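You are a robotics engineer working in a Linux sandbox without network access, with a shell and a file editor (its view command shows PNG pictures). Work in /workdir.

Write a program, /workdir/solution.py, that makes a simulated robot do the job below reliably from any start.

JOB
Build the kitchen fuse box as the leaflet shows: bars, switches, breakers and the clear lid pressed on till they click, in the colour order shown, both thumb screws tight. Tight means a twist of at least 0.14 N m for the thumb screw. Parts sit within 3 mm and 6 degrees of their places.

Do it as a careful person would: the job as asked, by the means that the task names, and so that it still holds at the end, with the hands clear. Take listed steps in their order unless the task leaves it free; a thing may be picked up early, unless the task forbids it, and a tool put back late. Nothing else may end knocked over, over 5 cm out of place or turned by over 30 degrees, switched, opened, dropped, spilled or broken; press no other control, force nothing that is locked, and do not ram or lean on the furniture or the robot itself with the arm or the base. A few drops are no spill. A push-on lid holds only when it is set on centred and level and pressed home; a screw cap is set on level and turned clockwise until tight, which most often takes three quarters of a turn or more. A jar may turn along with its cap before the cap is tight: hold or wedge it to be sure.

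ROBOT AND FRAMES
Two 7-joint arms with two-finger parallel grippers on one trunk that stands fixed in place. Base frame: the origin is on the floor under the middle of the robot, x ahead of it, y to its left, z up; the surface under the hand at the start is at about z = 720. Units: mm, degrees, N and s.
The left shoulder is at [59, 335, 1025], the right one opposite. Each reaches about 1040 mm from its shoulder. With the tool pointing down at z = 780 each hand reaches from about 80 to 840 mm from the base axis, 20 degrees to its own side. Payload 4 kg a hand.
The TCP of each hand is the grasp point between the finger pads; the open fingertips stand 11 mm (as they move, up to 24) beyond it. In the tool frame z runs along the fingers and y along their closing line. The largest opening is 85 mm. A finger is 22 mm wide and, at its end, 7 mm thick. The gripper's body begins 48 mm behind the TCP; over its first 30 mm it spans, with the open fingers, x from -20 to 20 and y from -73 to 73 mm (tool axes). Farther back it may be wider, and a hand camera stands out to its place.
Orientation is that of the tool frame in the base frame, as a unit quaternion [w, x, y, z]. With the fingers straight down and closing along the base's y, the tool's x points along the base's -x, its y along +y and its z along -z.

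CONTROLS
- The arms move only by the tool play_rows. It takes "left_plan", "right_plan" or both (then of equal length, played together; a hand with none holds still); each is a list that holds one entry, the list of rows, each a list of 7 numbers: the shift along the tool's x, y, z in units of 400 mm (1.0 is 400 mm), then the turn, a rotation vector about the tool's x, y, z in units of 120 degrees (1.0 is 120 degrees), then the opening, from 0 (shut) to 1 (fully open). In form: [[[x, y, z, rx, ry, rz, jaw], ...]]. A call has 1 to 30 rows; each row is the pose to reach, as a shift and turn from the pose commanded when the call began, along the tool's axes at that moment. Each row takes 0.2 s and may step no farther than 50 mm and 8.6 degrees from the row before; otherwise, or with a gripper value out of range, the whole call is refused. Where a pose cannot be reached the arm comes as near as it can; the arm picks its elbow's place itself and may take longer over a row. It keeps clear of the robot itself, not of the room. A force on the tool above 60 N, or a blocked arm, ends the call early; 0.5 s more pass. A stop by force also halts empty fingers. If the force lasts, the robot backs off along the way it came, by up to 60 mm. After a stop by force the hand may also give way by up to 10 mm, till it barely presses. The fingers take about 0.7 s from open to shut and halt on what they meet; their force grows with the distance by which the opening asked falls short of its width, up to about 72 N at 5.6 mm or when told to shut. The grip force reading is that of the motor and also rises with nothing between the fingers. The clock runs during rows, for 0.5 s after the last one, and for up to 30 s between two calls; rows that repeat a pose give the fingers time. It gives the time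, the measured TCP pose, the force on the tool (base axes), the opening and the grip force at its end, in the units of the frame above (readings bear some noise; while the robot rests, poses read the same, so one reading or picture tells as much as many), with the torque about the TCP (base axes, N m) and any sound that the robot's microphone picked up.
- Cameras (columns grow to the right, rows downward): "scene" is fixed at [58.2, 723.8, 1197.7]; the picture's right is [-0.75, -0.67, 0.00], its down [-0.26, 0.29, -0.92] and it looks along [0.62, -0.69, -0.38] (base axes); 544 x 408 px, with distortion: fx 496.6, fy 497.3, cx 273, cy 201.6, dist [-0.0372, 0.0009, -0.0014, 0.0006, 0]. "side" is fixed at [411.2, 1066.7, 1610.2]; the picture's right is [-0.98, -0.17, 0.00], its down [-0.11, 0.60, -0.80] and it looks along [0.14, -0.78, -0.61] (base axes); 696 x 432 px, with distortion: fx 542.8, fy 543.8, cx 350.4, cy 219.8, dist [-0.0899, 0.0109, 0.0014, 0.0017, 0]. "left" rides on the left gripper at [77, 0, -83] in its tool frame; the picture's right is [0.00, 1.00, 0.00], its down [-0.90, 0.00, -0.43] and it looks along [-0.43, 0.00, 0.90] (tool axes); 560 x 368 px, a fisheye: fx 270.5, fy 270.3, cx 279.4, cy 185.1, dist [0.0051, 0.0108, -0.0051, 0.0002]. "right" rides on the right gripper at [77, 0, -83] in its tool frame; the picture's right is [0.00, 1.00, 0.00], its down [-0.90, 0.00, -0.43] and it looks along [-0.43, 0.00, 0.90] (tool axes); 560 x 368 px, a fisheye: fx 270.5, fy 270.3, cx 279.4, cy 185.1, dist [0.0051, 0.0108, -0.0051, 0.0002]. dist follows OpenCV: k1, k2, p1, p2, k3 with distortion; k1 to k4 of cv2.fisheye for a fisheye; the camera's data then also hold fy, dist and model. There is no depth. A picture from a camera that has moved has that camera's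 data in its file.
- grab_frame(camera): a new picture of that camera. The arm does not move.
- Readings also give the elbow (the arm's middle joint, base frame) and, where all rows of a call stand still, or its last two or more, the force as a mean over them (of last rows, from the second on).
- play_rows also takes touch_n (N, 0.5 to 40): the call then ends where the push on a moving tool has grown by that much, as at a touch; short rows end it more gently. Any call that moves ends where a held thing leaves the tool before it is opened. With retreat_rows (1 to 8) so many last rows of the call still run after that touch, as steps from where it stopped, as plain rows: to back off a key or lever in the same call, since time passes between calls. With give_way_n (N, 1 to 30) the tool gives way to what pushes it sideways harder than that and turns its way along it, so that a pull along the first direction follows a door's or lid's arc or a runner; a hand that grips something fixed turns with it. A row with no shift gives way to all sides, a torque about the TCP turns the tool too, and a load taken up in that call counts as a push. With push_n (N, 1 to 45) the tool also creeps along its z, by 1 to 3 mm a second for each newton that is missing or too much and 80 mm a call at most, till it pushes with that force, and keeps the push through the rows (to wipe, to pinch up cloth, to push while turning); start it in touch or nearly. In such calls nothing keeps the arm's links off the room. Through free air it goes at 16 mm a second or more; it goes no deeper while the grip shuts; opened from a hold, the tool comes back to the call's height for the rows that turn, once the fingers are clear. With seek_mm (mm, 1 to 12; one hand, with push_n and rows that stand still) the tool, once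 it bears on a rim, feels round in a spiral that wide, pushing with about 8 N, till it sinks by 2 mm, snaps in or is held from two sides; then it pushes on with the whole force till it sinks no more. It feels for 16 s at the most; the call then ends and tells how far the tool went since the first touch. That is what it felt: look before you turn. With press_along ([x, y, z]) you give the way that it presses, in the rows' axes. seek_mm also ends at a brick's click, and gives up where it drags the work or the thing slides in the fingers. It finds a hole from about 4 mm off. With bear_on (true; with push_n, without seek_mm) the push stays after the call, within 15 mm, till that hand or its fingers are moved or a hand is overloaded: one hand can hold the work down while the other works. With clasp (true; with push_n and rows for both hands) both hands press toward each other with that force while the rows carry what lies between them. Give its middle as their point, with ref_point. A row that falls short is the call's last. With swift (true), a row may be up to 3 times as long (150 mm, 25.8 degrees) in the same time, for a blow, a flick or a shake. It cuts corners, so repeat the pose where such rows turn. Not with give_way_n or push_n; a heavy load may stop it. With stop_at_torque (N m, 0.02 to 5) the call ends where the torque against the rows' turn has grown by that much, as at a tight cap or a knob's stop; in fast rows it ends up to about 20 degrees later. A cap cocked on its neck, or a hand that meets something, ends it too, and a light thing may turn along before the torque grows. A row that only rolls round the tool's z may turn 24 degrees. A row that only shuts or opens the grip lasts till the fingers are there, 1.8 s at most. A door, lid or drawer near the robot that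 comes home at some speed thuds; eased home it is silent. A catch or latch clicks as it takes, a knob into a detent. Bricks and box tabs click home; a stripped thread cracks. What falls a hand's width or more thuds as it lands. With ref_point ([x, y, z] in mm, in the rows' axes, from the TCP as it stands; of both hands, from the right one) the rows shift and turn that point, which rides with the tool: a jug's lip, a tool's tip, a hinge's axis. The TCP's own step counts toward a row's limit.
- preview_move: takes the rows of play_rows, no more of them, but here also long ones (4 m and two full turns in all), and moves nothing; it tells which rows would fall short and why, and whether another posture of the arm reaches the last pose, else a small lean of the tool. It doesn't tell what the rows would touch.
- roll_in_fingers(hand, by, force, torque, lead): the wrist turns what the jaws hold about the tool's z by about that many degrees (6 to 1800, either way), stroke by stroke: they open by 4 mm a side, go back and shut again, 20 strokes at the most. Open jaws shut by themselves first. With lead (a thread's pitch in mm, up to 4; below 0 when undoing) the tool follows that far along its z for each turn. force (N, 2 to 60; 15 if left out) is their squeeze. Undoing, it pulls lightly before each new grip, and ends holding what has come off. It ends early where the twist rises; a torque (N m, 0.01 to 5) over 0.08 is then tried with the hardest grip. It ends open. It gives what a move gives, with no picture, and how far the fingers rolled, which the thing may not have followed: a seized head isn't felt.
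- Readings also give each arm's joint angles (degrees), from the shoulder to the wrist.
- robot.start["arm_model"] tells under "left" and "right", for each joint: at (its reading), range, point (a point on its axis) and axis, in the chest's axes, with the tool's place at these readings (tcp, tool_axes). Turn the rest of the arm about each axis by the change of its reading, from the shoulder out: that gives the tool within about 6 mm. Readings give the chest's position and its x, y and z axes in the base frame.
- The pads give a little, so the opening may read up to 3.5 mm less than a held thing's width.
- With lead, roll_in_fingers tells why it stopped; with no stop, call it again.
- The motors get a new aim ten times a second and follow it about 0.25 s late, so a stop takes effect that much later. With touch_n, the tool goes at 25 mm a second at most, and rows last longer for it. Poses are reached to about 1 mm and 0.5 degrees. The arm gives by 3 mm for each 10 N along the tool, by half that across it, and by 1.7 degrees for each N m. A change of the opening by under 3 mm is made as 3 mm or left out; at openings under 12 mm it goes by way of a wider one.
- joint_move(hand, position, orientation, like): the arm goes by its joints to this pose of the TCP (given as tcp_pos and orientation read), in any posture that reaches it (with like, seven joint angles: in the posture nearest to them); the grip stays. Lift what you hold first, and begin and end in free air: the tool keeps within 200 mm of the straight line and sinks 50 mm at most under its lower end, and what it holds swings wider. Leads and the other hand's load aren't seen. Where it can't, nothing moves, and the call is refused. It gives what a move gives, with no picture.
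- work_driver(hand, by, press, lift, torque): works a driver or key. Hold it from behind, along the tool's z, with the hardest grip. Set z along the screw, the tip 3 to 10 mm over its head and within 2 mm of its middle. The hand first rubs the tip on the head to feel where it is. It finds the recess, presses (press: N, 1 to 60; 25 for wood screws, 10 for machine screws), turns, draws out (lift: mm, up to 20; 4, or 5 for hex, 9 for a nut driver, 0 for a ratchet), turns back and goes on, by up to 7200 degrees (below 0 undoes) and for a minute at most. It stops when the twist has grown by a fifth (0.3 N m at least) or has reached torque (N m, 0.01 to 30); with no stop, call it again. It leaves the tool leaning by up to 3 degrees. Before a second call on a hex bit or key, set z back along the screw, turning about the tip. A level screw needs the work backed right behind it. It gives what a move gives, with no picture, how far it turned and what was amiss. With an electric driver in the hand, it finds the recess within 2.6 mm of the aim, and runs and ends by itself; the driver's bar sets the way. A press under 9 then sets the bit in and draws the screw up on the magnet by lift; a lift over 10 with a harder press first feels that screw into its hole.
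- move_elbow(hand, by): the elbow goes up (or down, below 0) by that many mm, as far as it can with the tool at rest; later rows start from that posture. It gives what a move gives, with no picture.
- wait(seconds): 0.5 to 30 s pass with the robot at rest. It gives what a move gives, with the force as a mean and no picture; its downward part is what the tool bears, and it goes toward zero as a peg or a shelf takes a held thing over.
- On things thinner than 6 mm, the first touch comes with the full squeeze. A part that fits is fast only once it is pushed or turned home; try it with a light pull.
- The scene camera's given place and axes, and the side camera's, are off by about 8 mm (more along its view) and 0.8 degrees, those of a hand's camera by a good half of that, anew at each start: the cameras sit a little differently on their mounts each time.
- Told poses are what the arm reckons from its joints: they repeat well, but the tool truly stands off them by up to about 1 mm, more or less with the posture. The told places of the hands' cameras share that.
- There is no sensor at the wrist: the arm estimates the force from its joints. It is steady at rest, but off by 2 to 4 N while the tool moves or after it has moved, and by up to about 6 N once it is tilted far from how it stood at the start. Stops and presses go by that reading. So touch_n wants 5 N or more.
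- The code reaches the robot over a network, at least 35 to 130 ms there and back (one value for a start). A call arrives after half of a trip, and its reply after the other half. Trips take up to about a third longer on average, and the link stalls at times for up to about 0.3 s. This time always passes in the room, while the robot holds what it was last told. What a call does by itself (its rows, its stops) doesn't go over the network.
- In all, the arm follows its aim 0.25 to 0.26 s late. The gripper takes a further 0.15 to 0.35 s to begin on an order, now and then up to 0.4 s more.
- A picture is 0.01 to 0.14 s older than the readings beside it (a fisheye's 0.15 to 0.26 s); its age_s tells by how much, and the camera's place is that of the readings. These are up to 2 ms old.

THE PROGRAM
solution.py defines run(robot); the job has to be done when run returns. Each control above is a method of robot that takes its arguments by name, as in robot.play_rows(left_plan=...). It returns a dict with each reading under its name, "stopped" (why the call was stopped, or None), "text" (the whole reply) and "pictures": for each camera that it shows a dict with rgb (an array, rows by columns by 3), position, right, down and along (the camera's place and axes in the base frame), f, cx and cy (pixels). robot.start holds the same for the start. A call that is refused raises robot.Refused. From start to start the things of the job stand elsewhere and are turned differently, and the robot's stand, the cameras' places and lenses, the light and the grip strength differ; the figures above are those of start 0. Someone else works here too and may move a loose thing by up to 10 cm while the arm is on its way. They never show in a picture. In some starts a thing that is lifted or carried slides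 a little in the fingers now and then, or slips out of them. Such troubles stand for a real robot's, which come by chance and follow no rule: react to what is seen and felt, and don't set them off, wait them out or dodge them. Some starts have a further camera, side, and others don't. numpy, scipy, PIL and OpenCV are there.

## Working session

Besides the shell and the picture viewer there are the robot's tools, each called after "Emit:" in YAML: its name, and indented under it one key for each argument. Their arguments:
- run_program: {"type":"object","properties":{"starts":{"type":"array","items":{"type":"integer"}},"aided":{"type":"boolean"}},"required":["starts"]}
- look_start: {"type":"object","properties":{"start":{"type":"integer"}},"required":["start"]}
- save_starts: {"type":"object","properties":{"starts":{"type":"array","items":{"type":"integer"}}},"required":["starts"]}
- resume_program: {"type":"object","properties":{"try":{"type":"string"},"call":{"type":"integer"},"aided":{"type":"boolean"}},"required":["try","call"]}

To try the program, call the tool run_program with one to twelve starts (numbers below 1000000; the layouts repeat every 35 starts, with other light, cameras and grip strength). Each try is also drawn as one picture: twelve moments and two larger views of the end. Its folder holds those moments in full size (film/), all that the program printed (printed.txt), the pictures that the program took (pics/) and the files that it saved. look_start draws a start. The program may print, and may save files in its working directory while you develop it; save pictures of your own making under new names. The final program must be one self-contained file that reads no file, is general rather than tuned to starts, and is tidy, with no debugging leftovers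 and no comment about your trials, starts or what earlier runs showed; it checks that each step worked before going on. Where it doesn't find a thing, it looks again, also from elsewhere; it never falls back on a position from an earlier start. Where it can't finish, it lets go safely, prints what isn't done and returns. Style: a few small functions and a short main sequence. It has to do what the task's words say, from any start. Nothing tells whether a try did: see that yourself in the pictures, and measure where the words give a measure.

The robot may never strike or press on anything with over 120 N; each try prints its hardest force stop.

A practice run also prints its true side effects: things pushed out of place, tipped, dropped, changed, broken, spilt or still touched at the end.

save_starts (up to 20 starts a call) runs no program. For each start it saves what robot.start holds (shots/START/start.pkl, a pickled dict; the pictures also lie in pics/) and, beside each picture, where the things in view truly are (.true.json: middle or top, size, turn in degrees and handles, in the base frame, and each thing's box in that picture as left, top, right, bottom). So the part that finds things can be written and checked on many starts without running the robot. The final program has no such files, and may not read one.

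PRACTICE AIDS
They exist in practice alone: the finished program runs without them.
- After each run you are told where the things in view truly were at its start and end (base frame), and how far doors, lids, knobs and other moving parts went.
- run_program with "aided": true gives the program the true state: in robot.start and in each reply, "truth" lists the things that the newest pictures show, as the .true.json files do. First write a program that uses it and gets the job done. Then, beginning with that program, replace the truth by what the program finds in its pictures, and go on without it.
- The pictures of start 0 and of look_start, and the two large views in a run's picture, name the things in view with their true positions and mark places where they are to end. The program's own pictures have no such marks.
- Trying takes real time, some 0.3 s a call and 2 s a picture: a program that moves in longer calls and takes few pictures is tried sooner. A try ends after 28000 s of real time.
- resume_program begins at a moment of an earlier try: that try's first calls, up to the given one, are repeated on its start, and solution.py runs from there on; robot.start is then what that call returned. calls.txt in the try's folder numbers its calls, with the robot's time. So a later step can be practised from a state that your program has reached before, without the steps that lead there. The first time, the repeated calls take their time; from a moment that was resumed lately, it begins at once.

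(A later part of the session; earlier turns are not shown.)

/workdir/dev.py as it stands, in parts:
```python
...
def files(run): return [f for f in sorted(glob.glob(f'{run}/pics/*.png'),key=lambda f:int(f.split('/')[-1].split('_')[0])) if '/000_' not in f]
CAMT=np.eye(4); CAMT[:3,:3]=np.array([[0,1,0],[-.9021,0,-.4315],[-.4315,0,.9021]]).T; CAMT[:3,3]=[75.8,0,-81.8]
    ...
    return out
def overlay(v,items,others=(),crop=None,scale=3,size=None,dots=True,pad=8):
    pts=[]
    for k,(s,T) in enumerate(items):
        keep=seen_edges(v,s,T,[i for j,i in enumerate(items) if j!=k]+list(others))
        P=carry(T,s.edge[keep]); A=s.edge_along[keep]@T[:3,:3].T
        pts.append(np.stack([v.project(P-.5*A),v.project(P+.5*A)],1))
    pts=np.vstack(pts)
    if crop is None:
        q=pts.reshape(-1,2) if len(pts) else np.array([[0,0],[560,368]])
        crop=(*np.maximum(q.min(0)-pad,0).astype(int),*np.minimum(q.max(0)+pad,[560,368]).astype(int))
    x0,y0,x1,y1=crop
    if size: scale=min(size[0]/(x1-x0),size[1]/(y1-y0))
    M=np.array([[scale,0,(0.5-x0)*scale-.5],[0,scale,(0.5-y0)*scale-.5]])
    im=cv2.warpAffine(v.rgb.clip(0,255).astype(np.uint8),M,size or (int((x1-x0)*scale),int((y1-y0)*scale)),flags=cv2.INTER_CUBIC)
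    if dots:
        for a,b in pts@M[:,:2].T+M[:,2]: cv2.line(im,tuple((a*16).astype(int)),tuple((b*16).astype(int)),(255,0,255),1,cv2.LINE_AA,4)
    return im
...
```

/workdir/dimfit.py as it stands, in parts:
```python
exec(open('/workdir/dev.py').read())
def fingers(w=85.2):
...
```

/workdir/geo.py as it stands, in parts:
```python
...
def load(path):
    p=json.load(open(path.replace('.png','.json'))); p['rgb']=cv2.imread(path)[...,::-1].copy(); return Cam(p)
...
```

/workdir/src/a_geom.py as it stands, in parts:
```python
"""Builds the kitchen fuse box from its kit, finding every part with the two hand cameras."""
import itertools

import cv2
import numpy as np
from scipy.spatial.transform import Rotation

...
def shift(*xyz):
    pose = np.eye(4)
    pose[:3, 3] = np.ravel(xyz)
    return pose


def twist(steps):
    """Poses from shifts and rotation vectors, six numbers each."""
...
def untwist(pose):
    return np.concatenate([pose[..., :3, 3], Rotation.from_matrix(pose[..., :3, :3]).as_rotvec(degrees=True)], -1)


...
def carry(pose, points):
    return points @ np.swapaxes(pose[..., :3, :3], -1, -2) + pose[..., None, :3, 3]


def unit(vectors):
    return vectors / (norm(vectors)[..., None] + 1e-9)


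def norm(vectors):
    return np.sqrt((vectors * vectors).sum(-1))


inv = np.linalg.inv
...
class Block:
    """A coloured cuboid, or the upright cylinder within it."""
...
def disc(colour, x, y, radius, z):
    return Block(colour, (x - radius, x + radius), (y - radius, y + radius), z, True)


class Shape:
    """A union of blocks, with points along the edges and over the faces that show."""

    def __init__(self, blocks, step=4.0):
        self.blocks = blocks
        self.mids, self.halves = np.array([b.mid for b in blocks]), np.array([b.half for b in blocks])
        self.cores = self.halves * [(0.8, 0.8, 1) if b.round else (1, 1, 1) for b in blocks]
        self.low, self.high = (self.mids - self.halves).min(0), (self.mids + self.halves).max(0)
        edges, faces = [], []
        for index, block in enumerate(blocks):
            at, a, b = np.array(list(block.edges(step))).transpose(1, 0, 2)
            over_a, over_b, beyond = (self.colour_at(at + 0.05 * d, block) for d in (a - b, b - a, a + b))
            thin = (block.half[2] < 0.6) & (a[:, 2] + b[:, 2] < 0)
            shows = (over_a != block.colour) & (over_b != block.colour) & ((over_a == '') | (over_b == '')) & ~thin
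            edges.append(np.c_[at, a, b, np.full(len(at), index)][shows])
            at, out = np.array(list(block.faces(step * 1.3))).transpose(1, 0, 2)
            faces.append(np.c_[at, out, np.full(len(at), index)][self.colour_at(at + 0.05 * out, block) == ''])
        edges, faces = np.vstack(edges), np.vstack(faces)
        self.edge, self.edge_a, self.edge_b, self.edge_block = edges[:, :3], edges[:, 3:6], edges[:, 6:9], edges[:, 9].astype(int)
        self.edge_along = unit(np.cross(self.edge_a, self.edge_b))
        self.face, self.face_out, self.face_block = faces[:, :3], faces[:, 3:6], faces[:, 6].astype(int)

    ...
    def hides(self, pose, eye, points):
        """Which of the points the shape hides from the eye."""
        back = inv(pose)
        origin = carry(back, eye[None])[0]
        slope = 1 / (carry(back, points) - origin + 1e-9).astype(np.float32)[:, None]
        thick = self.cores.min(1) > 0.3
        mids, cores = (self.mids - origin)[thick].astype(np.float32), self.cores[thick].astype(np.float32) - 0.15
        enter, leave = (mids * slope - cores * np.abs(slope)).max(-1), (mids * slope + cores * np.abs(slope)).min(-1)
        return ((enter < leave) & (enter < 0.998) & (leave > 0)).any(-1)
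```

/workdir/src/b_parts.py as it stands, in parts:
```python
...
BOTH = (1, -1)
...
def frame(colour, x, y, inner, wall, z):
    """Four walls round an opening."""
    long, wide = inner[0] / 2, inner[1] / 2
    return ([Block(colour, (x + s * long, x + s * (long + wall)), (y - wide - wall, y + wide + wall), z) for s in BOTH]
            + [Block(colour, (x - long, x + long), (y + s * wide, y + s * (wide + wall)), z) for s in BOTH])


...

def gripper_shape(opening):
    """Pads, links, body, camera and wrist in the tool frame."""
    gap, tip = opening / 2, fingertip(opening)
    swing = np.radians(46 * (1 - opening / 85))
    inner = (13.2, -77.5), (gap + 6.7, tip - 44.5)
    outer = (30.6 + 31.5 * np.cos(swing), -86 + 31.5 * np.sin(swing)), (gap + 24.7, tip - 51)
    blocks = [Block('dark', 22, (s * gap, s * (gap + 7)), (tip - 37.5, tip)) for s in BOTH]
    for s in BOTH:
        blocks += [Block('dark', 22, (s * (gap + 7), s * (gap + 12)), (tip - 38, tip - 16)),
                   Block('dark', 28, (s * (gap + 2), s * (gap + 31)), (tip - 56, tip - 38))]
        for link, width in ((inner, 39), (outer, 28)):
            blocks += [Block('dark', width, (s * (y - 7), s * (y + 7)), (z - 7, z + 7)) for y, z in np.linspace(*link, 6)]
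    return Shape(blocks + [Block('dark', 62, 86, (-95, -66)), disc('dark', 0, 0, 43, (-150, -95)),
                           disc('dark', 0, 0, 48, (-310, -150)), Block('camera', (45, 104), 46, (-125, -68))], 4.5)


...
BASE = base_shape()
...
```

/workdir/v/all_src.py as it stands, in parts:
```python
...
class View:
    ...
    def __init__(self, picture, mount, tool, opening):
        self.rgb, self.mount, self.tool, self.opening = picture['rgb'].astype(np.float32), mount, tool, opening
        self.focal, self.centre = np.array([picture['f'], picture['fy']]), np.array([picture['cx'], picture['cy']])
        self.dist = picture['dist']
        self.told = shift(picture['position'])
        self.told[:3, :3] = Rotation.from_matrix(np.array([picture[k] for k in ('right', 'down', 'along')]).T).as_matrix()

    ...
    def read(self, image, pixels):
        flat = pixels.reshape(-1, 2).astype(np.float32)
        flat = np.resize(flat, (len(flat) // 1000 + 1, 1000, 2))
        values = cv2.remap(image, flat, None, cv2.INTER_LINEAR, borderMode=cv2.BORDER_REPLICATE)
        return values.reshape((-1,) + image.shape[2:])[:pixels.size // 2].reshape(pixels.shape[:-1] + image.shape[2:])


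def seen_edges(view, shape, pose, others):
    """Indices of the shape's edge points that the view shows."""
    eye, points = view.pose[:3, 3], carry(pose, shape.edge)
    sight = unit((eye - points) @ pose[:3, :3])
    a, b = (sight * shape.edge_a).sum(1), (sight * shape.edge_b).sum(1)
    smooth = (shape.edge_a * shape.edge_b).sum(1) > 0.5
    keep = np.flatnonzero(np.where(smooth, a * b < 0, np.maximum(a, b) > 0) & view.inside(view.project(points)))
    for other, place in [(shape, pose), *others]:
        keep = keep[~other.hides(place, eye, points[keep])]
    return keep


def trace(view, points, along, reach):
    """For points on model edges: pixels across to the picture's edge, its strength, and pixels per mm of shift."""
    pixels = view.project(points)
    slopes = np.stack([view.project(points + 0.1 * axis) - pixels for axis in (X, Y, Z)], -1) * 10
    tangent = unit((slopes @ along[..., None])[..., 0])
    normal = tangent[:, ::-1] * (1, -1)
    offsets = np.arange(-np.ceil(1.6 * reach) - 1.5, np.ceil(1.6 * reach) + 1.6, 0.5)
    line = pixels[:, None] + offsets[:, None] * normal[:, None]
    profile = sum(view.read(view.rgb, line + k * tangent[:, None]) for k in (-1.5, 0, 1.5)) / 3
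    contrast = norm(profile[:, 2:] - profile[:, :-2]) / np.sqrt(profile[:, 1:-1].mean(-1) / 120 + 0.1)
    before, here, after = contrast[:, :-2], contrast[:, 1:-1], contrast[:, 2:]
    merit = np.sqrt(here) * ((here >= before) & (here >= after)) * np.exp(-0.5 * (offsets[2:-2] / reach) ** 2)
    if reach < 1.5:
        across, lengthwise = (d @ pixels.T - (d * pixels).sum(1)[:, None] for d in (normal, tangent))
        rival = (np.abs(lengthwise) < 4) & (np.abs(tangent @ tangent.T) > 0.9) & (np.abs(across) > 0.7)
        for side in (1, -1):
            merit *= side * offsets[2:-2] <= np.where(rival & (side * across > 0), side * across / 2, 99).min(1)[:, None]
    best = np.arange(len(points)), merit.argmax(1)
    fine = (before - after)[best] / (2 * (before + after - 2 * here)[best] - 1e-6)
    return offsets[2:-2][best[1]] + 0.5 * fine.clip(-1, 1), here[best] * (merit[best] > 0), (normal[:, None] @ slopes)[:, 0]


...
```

View /workdir/v/a.png

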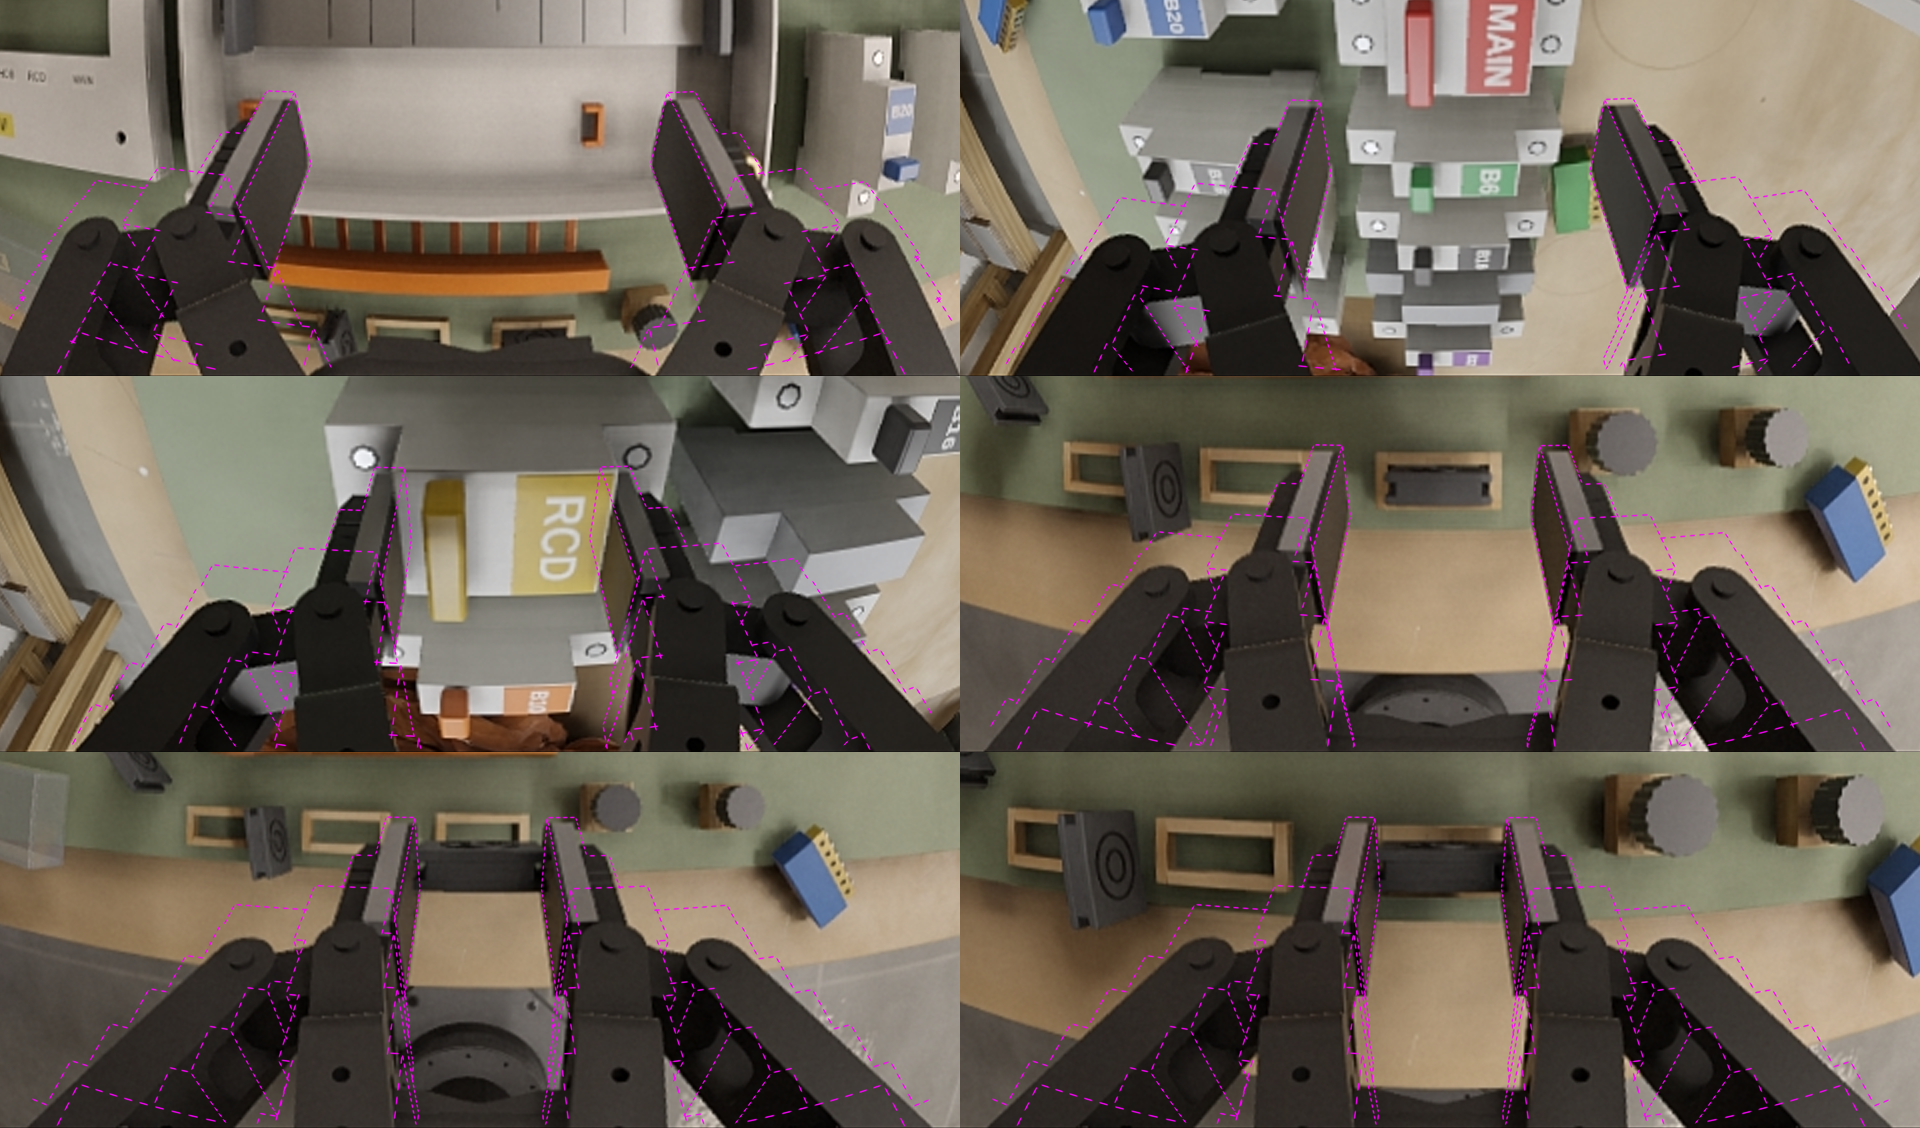

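```bash
cd /workdir && cat > src/c_view.py <<'EOF'


# ---------------------------------------------------------------- pictures and model fits

FREE, LEVEL = (10, 10, 10, 10, 10, 10), (10, 10, 10, 0.05, 0.05, 10)
WOBBLE = np.repeat([0.4, 0.1], 3)


class Mount:
    """A hand camera's told place in the tool frame, and the correction to its true place."""

    def __init__(self, told):
        self.told, self.error = told, np.eye(4)


class View:
    """One picture of a hand camera."""

    def __init__(self, picture, mount, opening):
        self.rgb, self.mount, self.opening = picture['rgb'].astype(np.float32), mount, opening
        self.focal, self.centre = np.array([picture['f'], picture['fy']]), np.array([picture['cx'], picture['cy']])
        self.dist, self.told = np.array(picture['dist']), camera_pose(picture)
        self.tool = self.told @ inv(mount.told)

    @property
    def pose(self):
        return self.told @ self.mount.error

    @property
    def hand(self):
        return hand_shape(round(self.opening)), self.tool

    def project(self, points):
        pose = self.pose
        local = (points - pose[:3, 3]) @ pose[:3, :3]
        off_axis = np.hypot(local[..., 0], local[..., 1]) + 1e-6
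        angle = np.arctan2(off_axis, local[..., 2])
        scale = angle * np.polyval([*self.dist[::-1], 1], angle * angle) / off_axis
        return local[..., :2] * scale[..., None] * self.focal + self.centre

    def inside(self, pixels, margin=3):
        size = np.array(self.rgb.shape[1::-1])
        return (pixels > margin).all(-1) & (pixels < size - margin).all(-1) & (norm(pixels - self.centre) < 285 - margin)


def camera_pose(picture):
    pose = shift(picture['position'])
    pose[:3, :3] = Rotation.from_matrix(np.array([picture[k] for k in ('right', 'down', 'along')]).T).as_matrix()
    return pose


def sample(image, pixels):
    """Values of an image between its pixels."""
    flat = np.zeros((pixels.size // 2000 + 1, 1000, 2), np.float32)
    flat.ravel()[:pixels.size] = pixels.ravel()
    values = cv2.remap(image, flat, None, cv2.INTER_LINEAR, borderMode=cv2.BORDER_REPLICATE)
    return values.reshape((-1,) + image.shape[2:])[:pixels.size // 2].reshape(pixels.shape[:-1] + image.shape[2:])


def unhidden(view, points, keep, things):
    """Those of the kept points that are in the picture and behind none of the things."""
    keep = np.flatnonzero(keep & view.inside(view.project(points)))
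    for shape, pose in [*things, view.hand]:
        keep = keep[~shape.hides(pose, view.pose[:3, 3], points[keep])]
    return keep


def seen_edges(view, shape, pose, others):
    """Indices of the shape's edge points that the view shows."""
    points = carry(pose, shape.edge)
    sight = unit((view.pose[:3, 3] - points) @ pose[:3, :3])
    a, b = (sight * shape.edge_a).sum(1), (sight * shape.edge_b).sum(1)
    smooth = (shape.edge_a * shape.edge_b).sum(1) > 0.5
    return unhidden(view, points, np.where(smooth, a * b < 0, np.maximum(a, b) > 0), [(shape, pose), *others])


def trace(view, points, along, reach):
    """For points on model edges: pixels across to the picture's edge, its strength, and pixels per mm of shift."""
    pixels = view.project(points)
    slopes = np.stack([view.project(points + 0.1 * axis) - pixels for axis in (X, Y, Z)], -1) * 10
    tangent = unit((slopes @ along[..., None])[..., 0])
    normal = tangent[:, ::-1] * (1, -1)
    offsets = np.arange(-np.ceil(1.6 * reach) - 1.5, np.ceil(1.6 * reach) + 1.6, 0.5)
    line = pixels[:, None] + offsets[:, None] * normal[:, None]
    profile = sum(sample(view.rgb, line + k * tangent[:, None]) for k in (-1.5, 0, 1.5)) / 3
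    contrast = norm(profile[:, 2:] - profile[:, :-2]) / np.sqrt(profile[:, 1:-1].mean(-1) / 120 + 0.1)
    offsets, before, here, after = offsets[2:-2], contrast[:, :-2], contrast[:, 1:-1], contrast[:, 2:]
    merit = np.sqrt(here) * ((here >= before) & (here >= after)) * np.exp(-0.5 * (offsets / reach) ** 2)
    if reach < 1.5:
        across, lengthwise = (d @ pixels.T - (d * pixels).sum(1)[:, None] for d in (normal, tangent))
        rival = (np.abs(lengthwise) < 4) & (np.abs(tangent @ tangent.T) > 0.9) & (np.abs(across) > 0.7)
        for side in BOTH:
            merit *= side * offsets <= np.where(rival & (side * across > 0), side * across / 2, 99).min(1)[:, None]
    best = np.arange(len(points)), merit.argmax(1)
    fine = (before - after)[best] / (2 * (before + after - 2 * here)[best] - 1e-6)
    strength = here[best] * (merit[best] > 0)
    return offsets[best[1]] + 0.5 * fine.clip(-1, 1), strength ** 2 / (strength ** 2 + 100), (normal[:, None] @ slopes)[:, 0]


def leverage(slopes, points, pivot):
    """Pixels that each point moves for a small twist in the pivot's frame."""
    return np.c_[slopes @ pivot[:3, :3], np.radians(np.cross(points - pivot[:3, 3], slopes)) @ pivot[:3, :3]]


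def twisted(pose, pivot, step):
    return pivot @ twist(step) @ inv(pivot) @ pose


def fit(shape, guess, views, others=(), slack=FREE, pivot=None, reaches=(3, 2, 1.2, 0.8), wobble=WOBBLE, remount=0.0):
    """Lays the shape's edges on those in the pictures; returns its pose and the share of its edges that were met.

    slack is the guess's uncertainty in the pivot's frame and wobble that of each camera place.
    With remount, the error that all pictures of one camera share is put into its mount.
    """
    pivot, count = guess if pivot is None else pivot, len(views)
    same = np.array([[a.mount is b.mount for a in views] for b in views], float)
    doubt = np.kron(same, np.diag(remount * np.repeat([25, 0.25], 3))) + np.kron(np.eye(count), np.diag(wobble ** 2))
    prior = block_diag(np.diag(1 / np.square(slack)), inv(doubt))
    steps, seen = np.zeros((count + 1, 6)), [None] * count
    for stage, reach in enumerate(reaches):
        pose, rows, gaps, strengths = twisted(guess, pivot, steps[0]), [], [], []
        for k, view in enumerate(views):
            place = twisted(pose, view.pose, -steps[k + 1])
            if stage % 2 == 0:
                seen[k] = seen_edges(view, shape, place, others)
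            if len(seen[k]) > 3:
                points = carry(place, shape.edge[seen[k]])
                gap, strength, slopes = trace(view, points, shape.edge_along[seen[k]] @ place[:3, :3].T, reach)
                row = np.zeros((len(points), count + 1, 6))
                row[:, 0], row[:, k + 1] = leverage(slopes, points, pivot), -leverage(slopes, points, view.pose)
                rows.append(row.reshape(len(points), -1)), gaps.append(gap), strengths.append(strength)
        if not rows:
            return guess, 0.0
        rows, gaps, strengths = np.vstack(rows), np.concatenate(gaps), np.concatenate(strengths)
        step = np.zeros(steps.size)
        for _ in range(4):
            weighted = rows.T * strengths / (1 + (2 * (gaps - rows @ step) / reach) ** 2) / reach
            step = np.linalg.solve(weighted @ rows + prior, weighted @ gaps - prior @ steps.ravel())
        steps += step.reshape(-1, 6)
    for mount in {view.mount for view in views} if remount else ():
        mount.error = mount.error @ twist(steps[1:][[view.mount is mount for view in views]].mean(0))
    return twisted(guess, pivot, steps[0]), float(np.mean(strengths * np.exp(-((gaps - rows @ step) / 0.8) ** 2)))
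EOF
python3 - <<'EOF'
import re
s=open('/workdir/src/a_geom.py').read()
s=s.replace("import itertools\n","import functools\nimport itertools\n").replace("from scipy.spatial.transform","from scipy.linalg import block_diag\nfrom scipy.spatial.transform")
s=s.replace("""        back = inv(pose)
        origin = carry(back, eye[None])[0]
        slope = 1 / (carry(back, points) - origin + 1e-9).astype(np.float32)[:, None]
        thick = self.cores.min(1) > 0.3
        mids, cores = (self.mids - origin)[thick].astype(np.float32), self.cores[thick].astype(np.float32) - 0.15
        enter, leave = (mids * slope - cores * np.abs(slope)).max(-1), (mids * slope + cores * np.abs(slope)).min(-1)
        return ((enter < leave) & (enter < 0.998) & (leave > 0)).any(-1)
""","""        origin = (eye - pose[:3, 3]) @ pose[:3, :3]
        slopes = 1 / ((points - eye) @ pose[:3, :3] + 1e-9)
        hidden = crosses(slopes, (self.low + self.high)[None] / 2 - origin, (self.high - self.low)[None] / 2)
        if hidden.any():
            thick = self.cores.min(1) > 0.3
            hidden[hidden] = crosses(slopes[hidden], self.mids[thick] - origin, self.cores[thick] - 0.15)
        return hidden


def crosses(slopes, mids, halves):
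    \"\"\"Which sight lines from the origin pass through any of the cuboids.\"\"\"
    enter, leave = 0.0, 0.998
    for slope, mid, half in zip(slopes.T[..., None], mids.T, halves.T):
        enter, leave = np.maximum(enter, mid * slope - half * np.abs(slope)), np.minimum(leave, mid * slope + half * np.abs(slope))
    return (enter < leave).any(-1)
""")
s=s.replace('''    def __init__(self, blocks, step=4.0):
        self.blocks = blocks
''','''    def __init__(self, blocks, step=4.0):
        self.blocks, self.step = blocks, step
''')
s=s.replace('''        edges, faces = [], []
        for index, block in enumerate(blocks):''','''        if not step:
            return
        edges, faces = [], []
        for index, block in enumerate(blocks):''')
open('/workdir/src/a_geom.py','w').write(s)
s=open('/workdir/src/b_parts.py').read()
s=s.replace('''def gripper_shape(opening):
    """Pads, links, body, camera and wrist in the tool frame."""''','''@functools.cache
def hand_shape(opening):
    """The gripper's pads, links and body in the tool frame."""''')
s=s.replace('''    return Shape(blocks + [Block('dark', 62, 86, (-95, -66)), disc('dark', 0, 0, 43, (-150, -95)),
                           disc('dark', 0, 0, 48, (-310, -150)), Block('camera', (45, 104), 46, (-125, -68))], 4.5)''','''    return Shape(blocks + [Block('dark', 62, 86, (-95, -66))], 0)''')
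open('/workdir/src/b_parts.py','w').write(s)
s=open('/workdir/dev.py').read()
a=s.index('CAMT='); b=s.index('def overlay')
s=s[:a]+'''CAMT=twist([76.8,-.4,-82.3,-19.98,-19.94,88.38])
def loadv(f,mount=None,opening=85.2):
    p=json.load(open(f.replace('.png','.json'))); p['rgb']=cv2.imread(f)[...,::-1].copy()
    v=View(p,mount or Mount(CAMT),opening); v.name=f; return v
def rundir(s): return glob.glob(f'/workdir/runs/00[6-9]_start{s}')[0]
def truth(s):
    th={}
    for f in glob.glob(f'/workdir/shots/{s}/pics/*.true.json'):
        for t in json.load(open(f))['things']: th[(t['name'],tuple(t['centre']))]=t
    return list(th.values())
def y0of(s): return [t for t in truth(s) if t['name']=='busbar'][0]['centre'][1]-20
def survey(s,cal=True):
    M={k:Mount(CAMT) for k in('left','right')}
    if cal:
        for k,e in pickle.load(open('/workdir/v/mounts.pkl','rb'))[s].items(): M[k].error=e
    return [loadv(f,M['left' if 'left' in f else 'right']) for f in files(rundir(s))],M
'''+s[b:]
open('/workdir/dev.py','w').write(s)
EOF
cat > t5.py <<'EOF'
exec(open('/workdir/dev.py').read())
out={}
for s in range(35):
    vs,M=survey(s,False); y0=y0of(s); B=shift(707,y0,732); t=time.time()
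    near=[v for v in vs if abs(v.pose[1,3]-y0)<260]
    T,q=fit(BASE,B,near,slack=(.1,.1,.1,.02,.02,.02),reaches=(9,7,5,3,2,1.2,1.2,.8),remount=1)
    T,q2=fit(BASE,B,near,slack=(.1,.1,.1,.02,.02,.02),reaches=(2,1.2,.8,.8),remount=1)
    out[s]={k:M[k].error for k in M}; print(s,len(near),'%.2f %.2f'%(q,q2),untwist(M['left'].error).round(1),untwist(M['right'].error).round(1),'%.1fs'%(time.time()-t))
pickle.dump(out,open('v/mounts.pkl','wb'))
EOF
python3 t5.py
```

```text
0 8 0.71 0.71 [ 0.7  0.2 -6.6 -0.6 -0.  -0.1] [-4.3 -3.8  0.6 -0.1 -0.1  0. ] 2.2s
1 8 0.66 0.66 [ 0.3  1.  -4.   0.3 -0.4  0.4] [ 7.3  4.2 -9.7 -0.3 -0.1  0.3] 2.1s
2 8 0.62 0.62 [-2.   4.1 -4.8  0.4  0.1 -0.3] [ 0.4 -5.2  6.7 -0.2  0.5 -0.1] 1.9s
3 8 0.64 0.65 [ 3.7  0.6  0.2  0.1 -0.1  0.3] [ 4.5  0.9 -0.3 -0.2 -0.   0.4] 2.0s
4 8 0.66 0.67 [ 3.4  0.7  2.8 -0.1 -0.5 -0.2] [ 3.1  0.4  4.1 -0.3  0.2  0.2] 2.1s
5 8 0.69 0.69 [  4.5  -2.1 -13.4   0.2   0.2   0.3] [-0.5 -1.1  3.1  0.   0.   0.3] 2.1s
6 8 0.64 0.64 [ 1.5 -0.1 -6.9 -0.1  0.   0. ] [ 4.2  4.6 -1.2 -0.1  0.3  0.2] 1.9s
7 8 0.64 0.65 [-5.2  0.3 -5.7 -0.1 -0.1  0.1] [-0.5  3.5 -3.   0.2 -0.2 -0.3] 2.2s
8 8 0.46 0.48 [-0.1 10.5  2.2 -0.2  1.2  0.4] [ 3.9 -5.1  0.7  0.1 -0.5 -0.1] 2.2s
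9 8 0.60 0.59 [ 0.7  5.3 -7.4  0.1  0.3 -0.3] [ 0.7 -3.3 -3.8 -0.2 -0.3 -0.3] 2.3s
10 8 0.67 0.67 [-3.   4.6 -3.5  0.   0.1  0.3] [-4.6 -2.1  5.1 -0.1  0.  -0.2] 1.9s
11 8 0.67 0.67 [ 2.7 -2.7 -4.9 -0.5 -0.  -0.4] [-2.3 -1.6  0.1 -0.   0.2 -0.3] 2.0s
12 8 0.68 0.69 [-4.8 -2.   0.9 -0.   0.1  0.4] [ 3.1  2.8  4.3 -0.6 -0.   0.3] 1.6s
13 8 0.61 0.61 [ 3.   0.7 -0.7 -0.3  0.3 -0.1] [-1.1  2.4  6.1  0.1 -0.3  0.8] 1.7s
14 8 0.64 0.65 [-6.2 -5.6 10.6  0.4  0.1  0. ] [ 2.3 -4.  -7.5  0.  -0.1 -0. ] 1.7s
15 8 0.59 0.60 [  0.4   6.7 -11.3  -0.3  -0.    0. ] [ 1.7 -3.5 -0.8 -0.1 -0.2 -0.6] 1.9s
16 8 0.67 0.67 [-5.7  0.5 -0.1  0.4  0.1  0.2] [ 0.8 -0.8  1.  -0.2  0.5  0.3] 1.6s
17 8 0.64 0.65 [ 1.5  1.1 11.5  0.1 -0.4  0.4] [ 0.3  4.  -1.2 -0.   0.4  0.3] 1.9s
18 8 0.62 0.62 [ 5.2  1.1 -2.5  0.6 -0.1 -0.3] [ 3.5 -2.5  8.6  0.4  0.  -0.2] 2.0s
19 8 0.59 0.59 [ 0.8  5.8 -0.6  0.5 -0.  -0.3] [ 3.   3.6  1.3 -0.9  0.  -0.2] 2.2s
20 8 0.62 0.62 [-5.1 -0.9 -4.7  0.4  0.4 -0.1] [-2.1 -0.2 -3.3 -0.7  0.4  0.3] 2.2s
21 8 0.68 0.68 [ 5.  -1.4 -9.2 -0.2  0.1  0.1] [ 3.5 -0.4  3.5 -0.2 -0.   0.1] 2.4s
22 8 0.65 0.65 [ 0.1  2.  -6.4 -0.1 -0.3  0.1] [ 0.7 -3.7 -8.6 -0.   0.2  0.1] 1.9s
23 8 0.60 0.61 [-1.3  0.3  5.1 -0.3 -0.2 -0.2] [ 2.  -0.1 -9.  -0.1 -0.2  0.2] 2.4s
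24 8 0.58 0.58 [ 0.2 -0.4 -5.4 -0.1  0.3  0.3] [-5.8  1.3  5.5 -0.2  0.1 -0.2] 2.2s
25 8 0.59 0.59 [ 2.   1.8 10.  -0.4 -0.3  0.3] [ 3.7 -0.4  1.6 -0.2  0.1  0.2] 2.4s
26 8 0.60 0.60 [ 2.4  0.5 -7.9 -0.5 -0.2  0.1] [-6.7 -1.5  1.4 -0.1  0.3 -0.1] 2.2s
27 8 0.68 0.68 [-2.1 -0.4  2.4  0.   0.3  0.8] [-2.3  0.7 -3.5 -0.3 -0.5  0.5] 2.4s
28 8 0.64 0.64 [-1.5  1.9  0.8 -0.1 -0.3 -0.1] [ 1.2 -2.4 14.2 -0.5 -0.  -0.2] 1.7s
29 8 0.57 0.57 [ 1.7 -6.3 -9.9 -0.5 -0.1  0.4] [-0.4  1.3  1.9 -0.3 -0.1  0.1] 2.3s
30 8 0.56 0.56 [-0.9 -2.7  0.6 -0.2 -0.1 -0.1] [ 2.   2.2  3.9 -0.5 -0.1  0. ] 1.8s
31 8 0.55 0.55 [-1.4  1.8  2.5  0.5  0.2  0.1] [ 6.2 -2.8 -6.9 -0.4  0.1  0.1] 1.9s
32 8 0.61 0.61 [-1.3  0.5 -1.6 -0.4 -0.1  1. ] [-0.2  1.4  1.6 -0.4 -0.1  0.2] 1.6s
33 8 0.54 0.54 [-2.7  2.5 -1.1  0.3 -0.1  0.6] [ 0.7  0.5 -1.3 -0.2  0.2  0.4] 2.2s
34 8 0.60 0.60 [ 3.9 -0.1  2.5 -0.7  0.3 -0.4] [ 3.4 -1.7  0.9 -0.5  0.   0.2] 1.8s
```

```bash
cd /workdir; ls; ls runs src v | head -100
```

```text
005_start0_ba.pkl
011_start0_ba.pkl
ba.py
dev.py
dimfit.py
e1.py
exp_common.py
geo.py
lib0.py
meas.py
mont.py
ortho.py
pics
runs
shots
solution.py
src
start0
summ.py
t1.py
t2.py
t3.py
t4.py
t5.py
v
runs:
002_start1
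004_start0
005_start0
006_start0
006_start1
006_start2
006_start3
007_start10
007_start11
007_start12
007_start13
007_start14
007_start4
007_start5
007_start6
007_start7
007_start8
007_start9
008_start15
008_start16
008_start17
008_start18
008_start19
008_start20
008_start21
008_start22
008_start23
008_start24
009_start25
009_start26
009_start27
009_start28
009_start29
009_start30
009_start31
009_start32
009_start33
009_start34
010_start0
011_start0
012_start0

src:
a_geom.py
b_parts.py
c_view.py
d_kin.py

v:
0_left.png
0_right.png
0_scene.png
1_side.png
a.png
all_src.py
b.png
c.png
m.png
m11.pkl
m5.pkl
mounts.pkl
```

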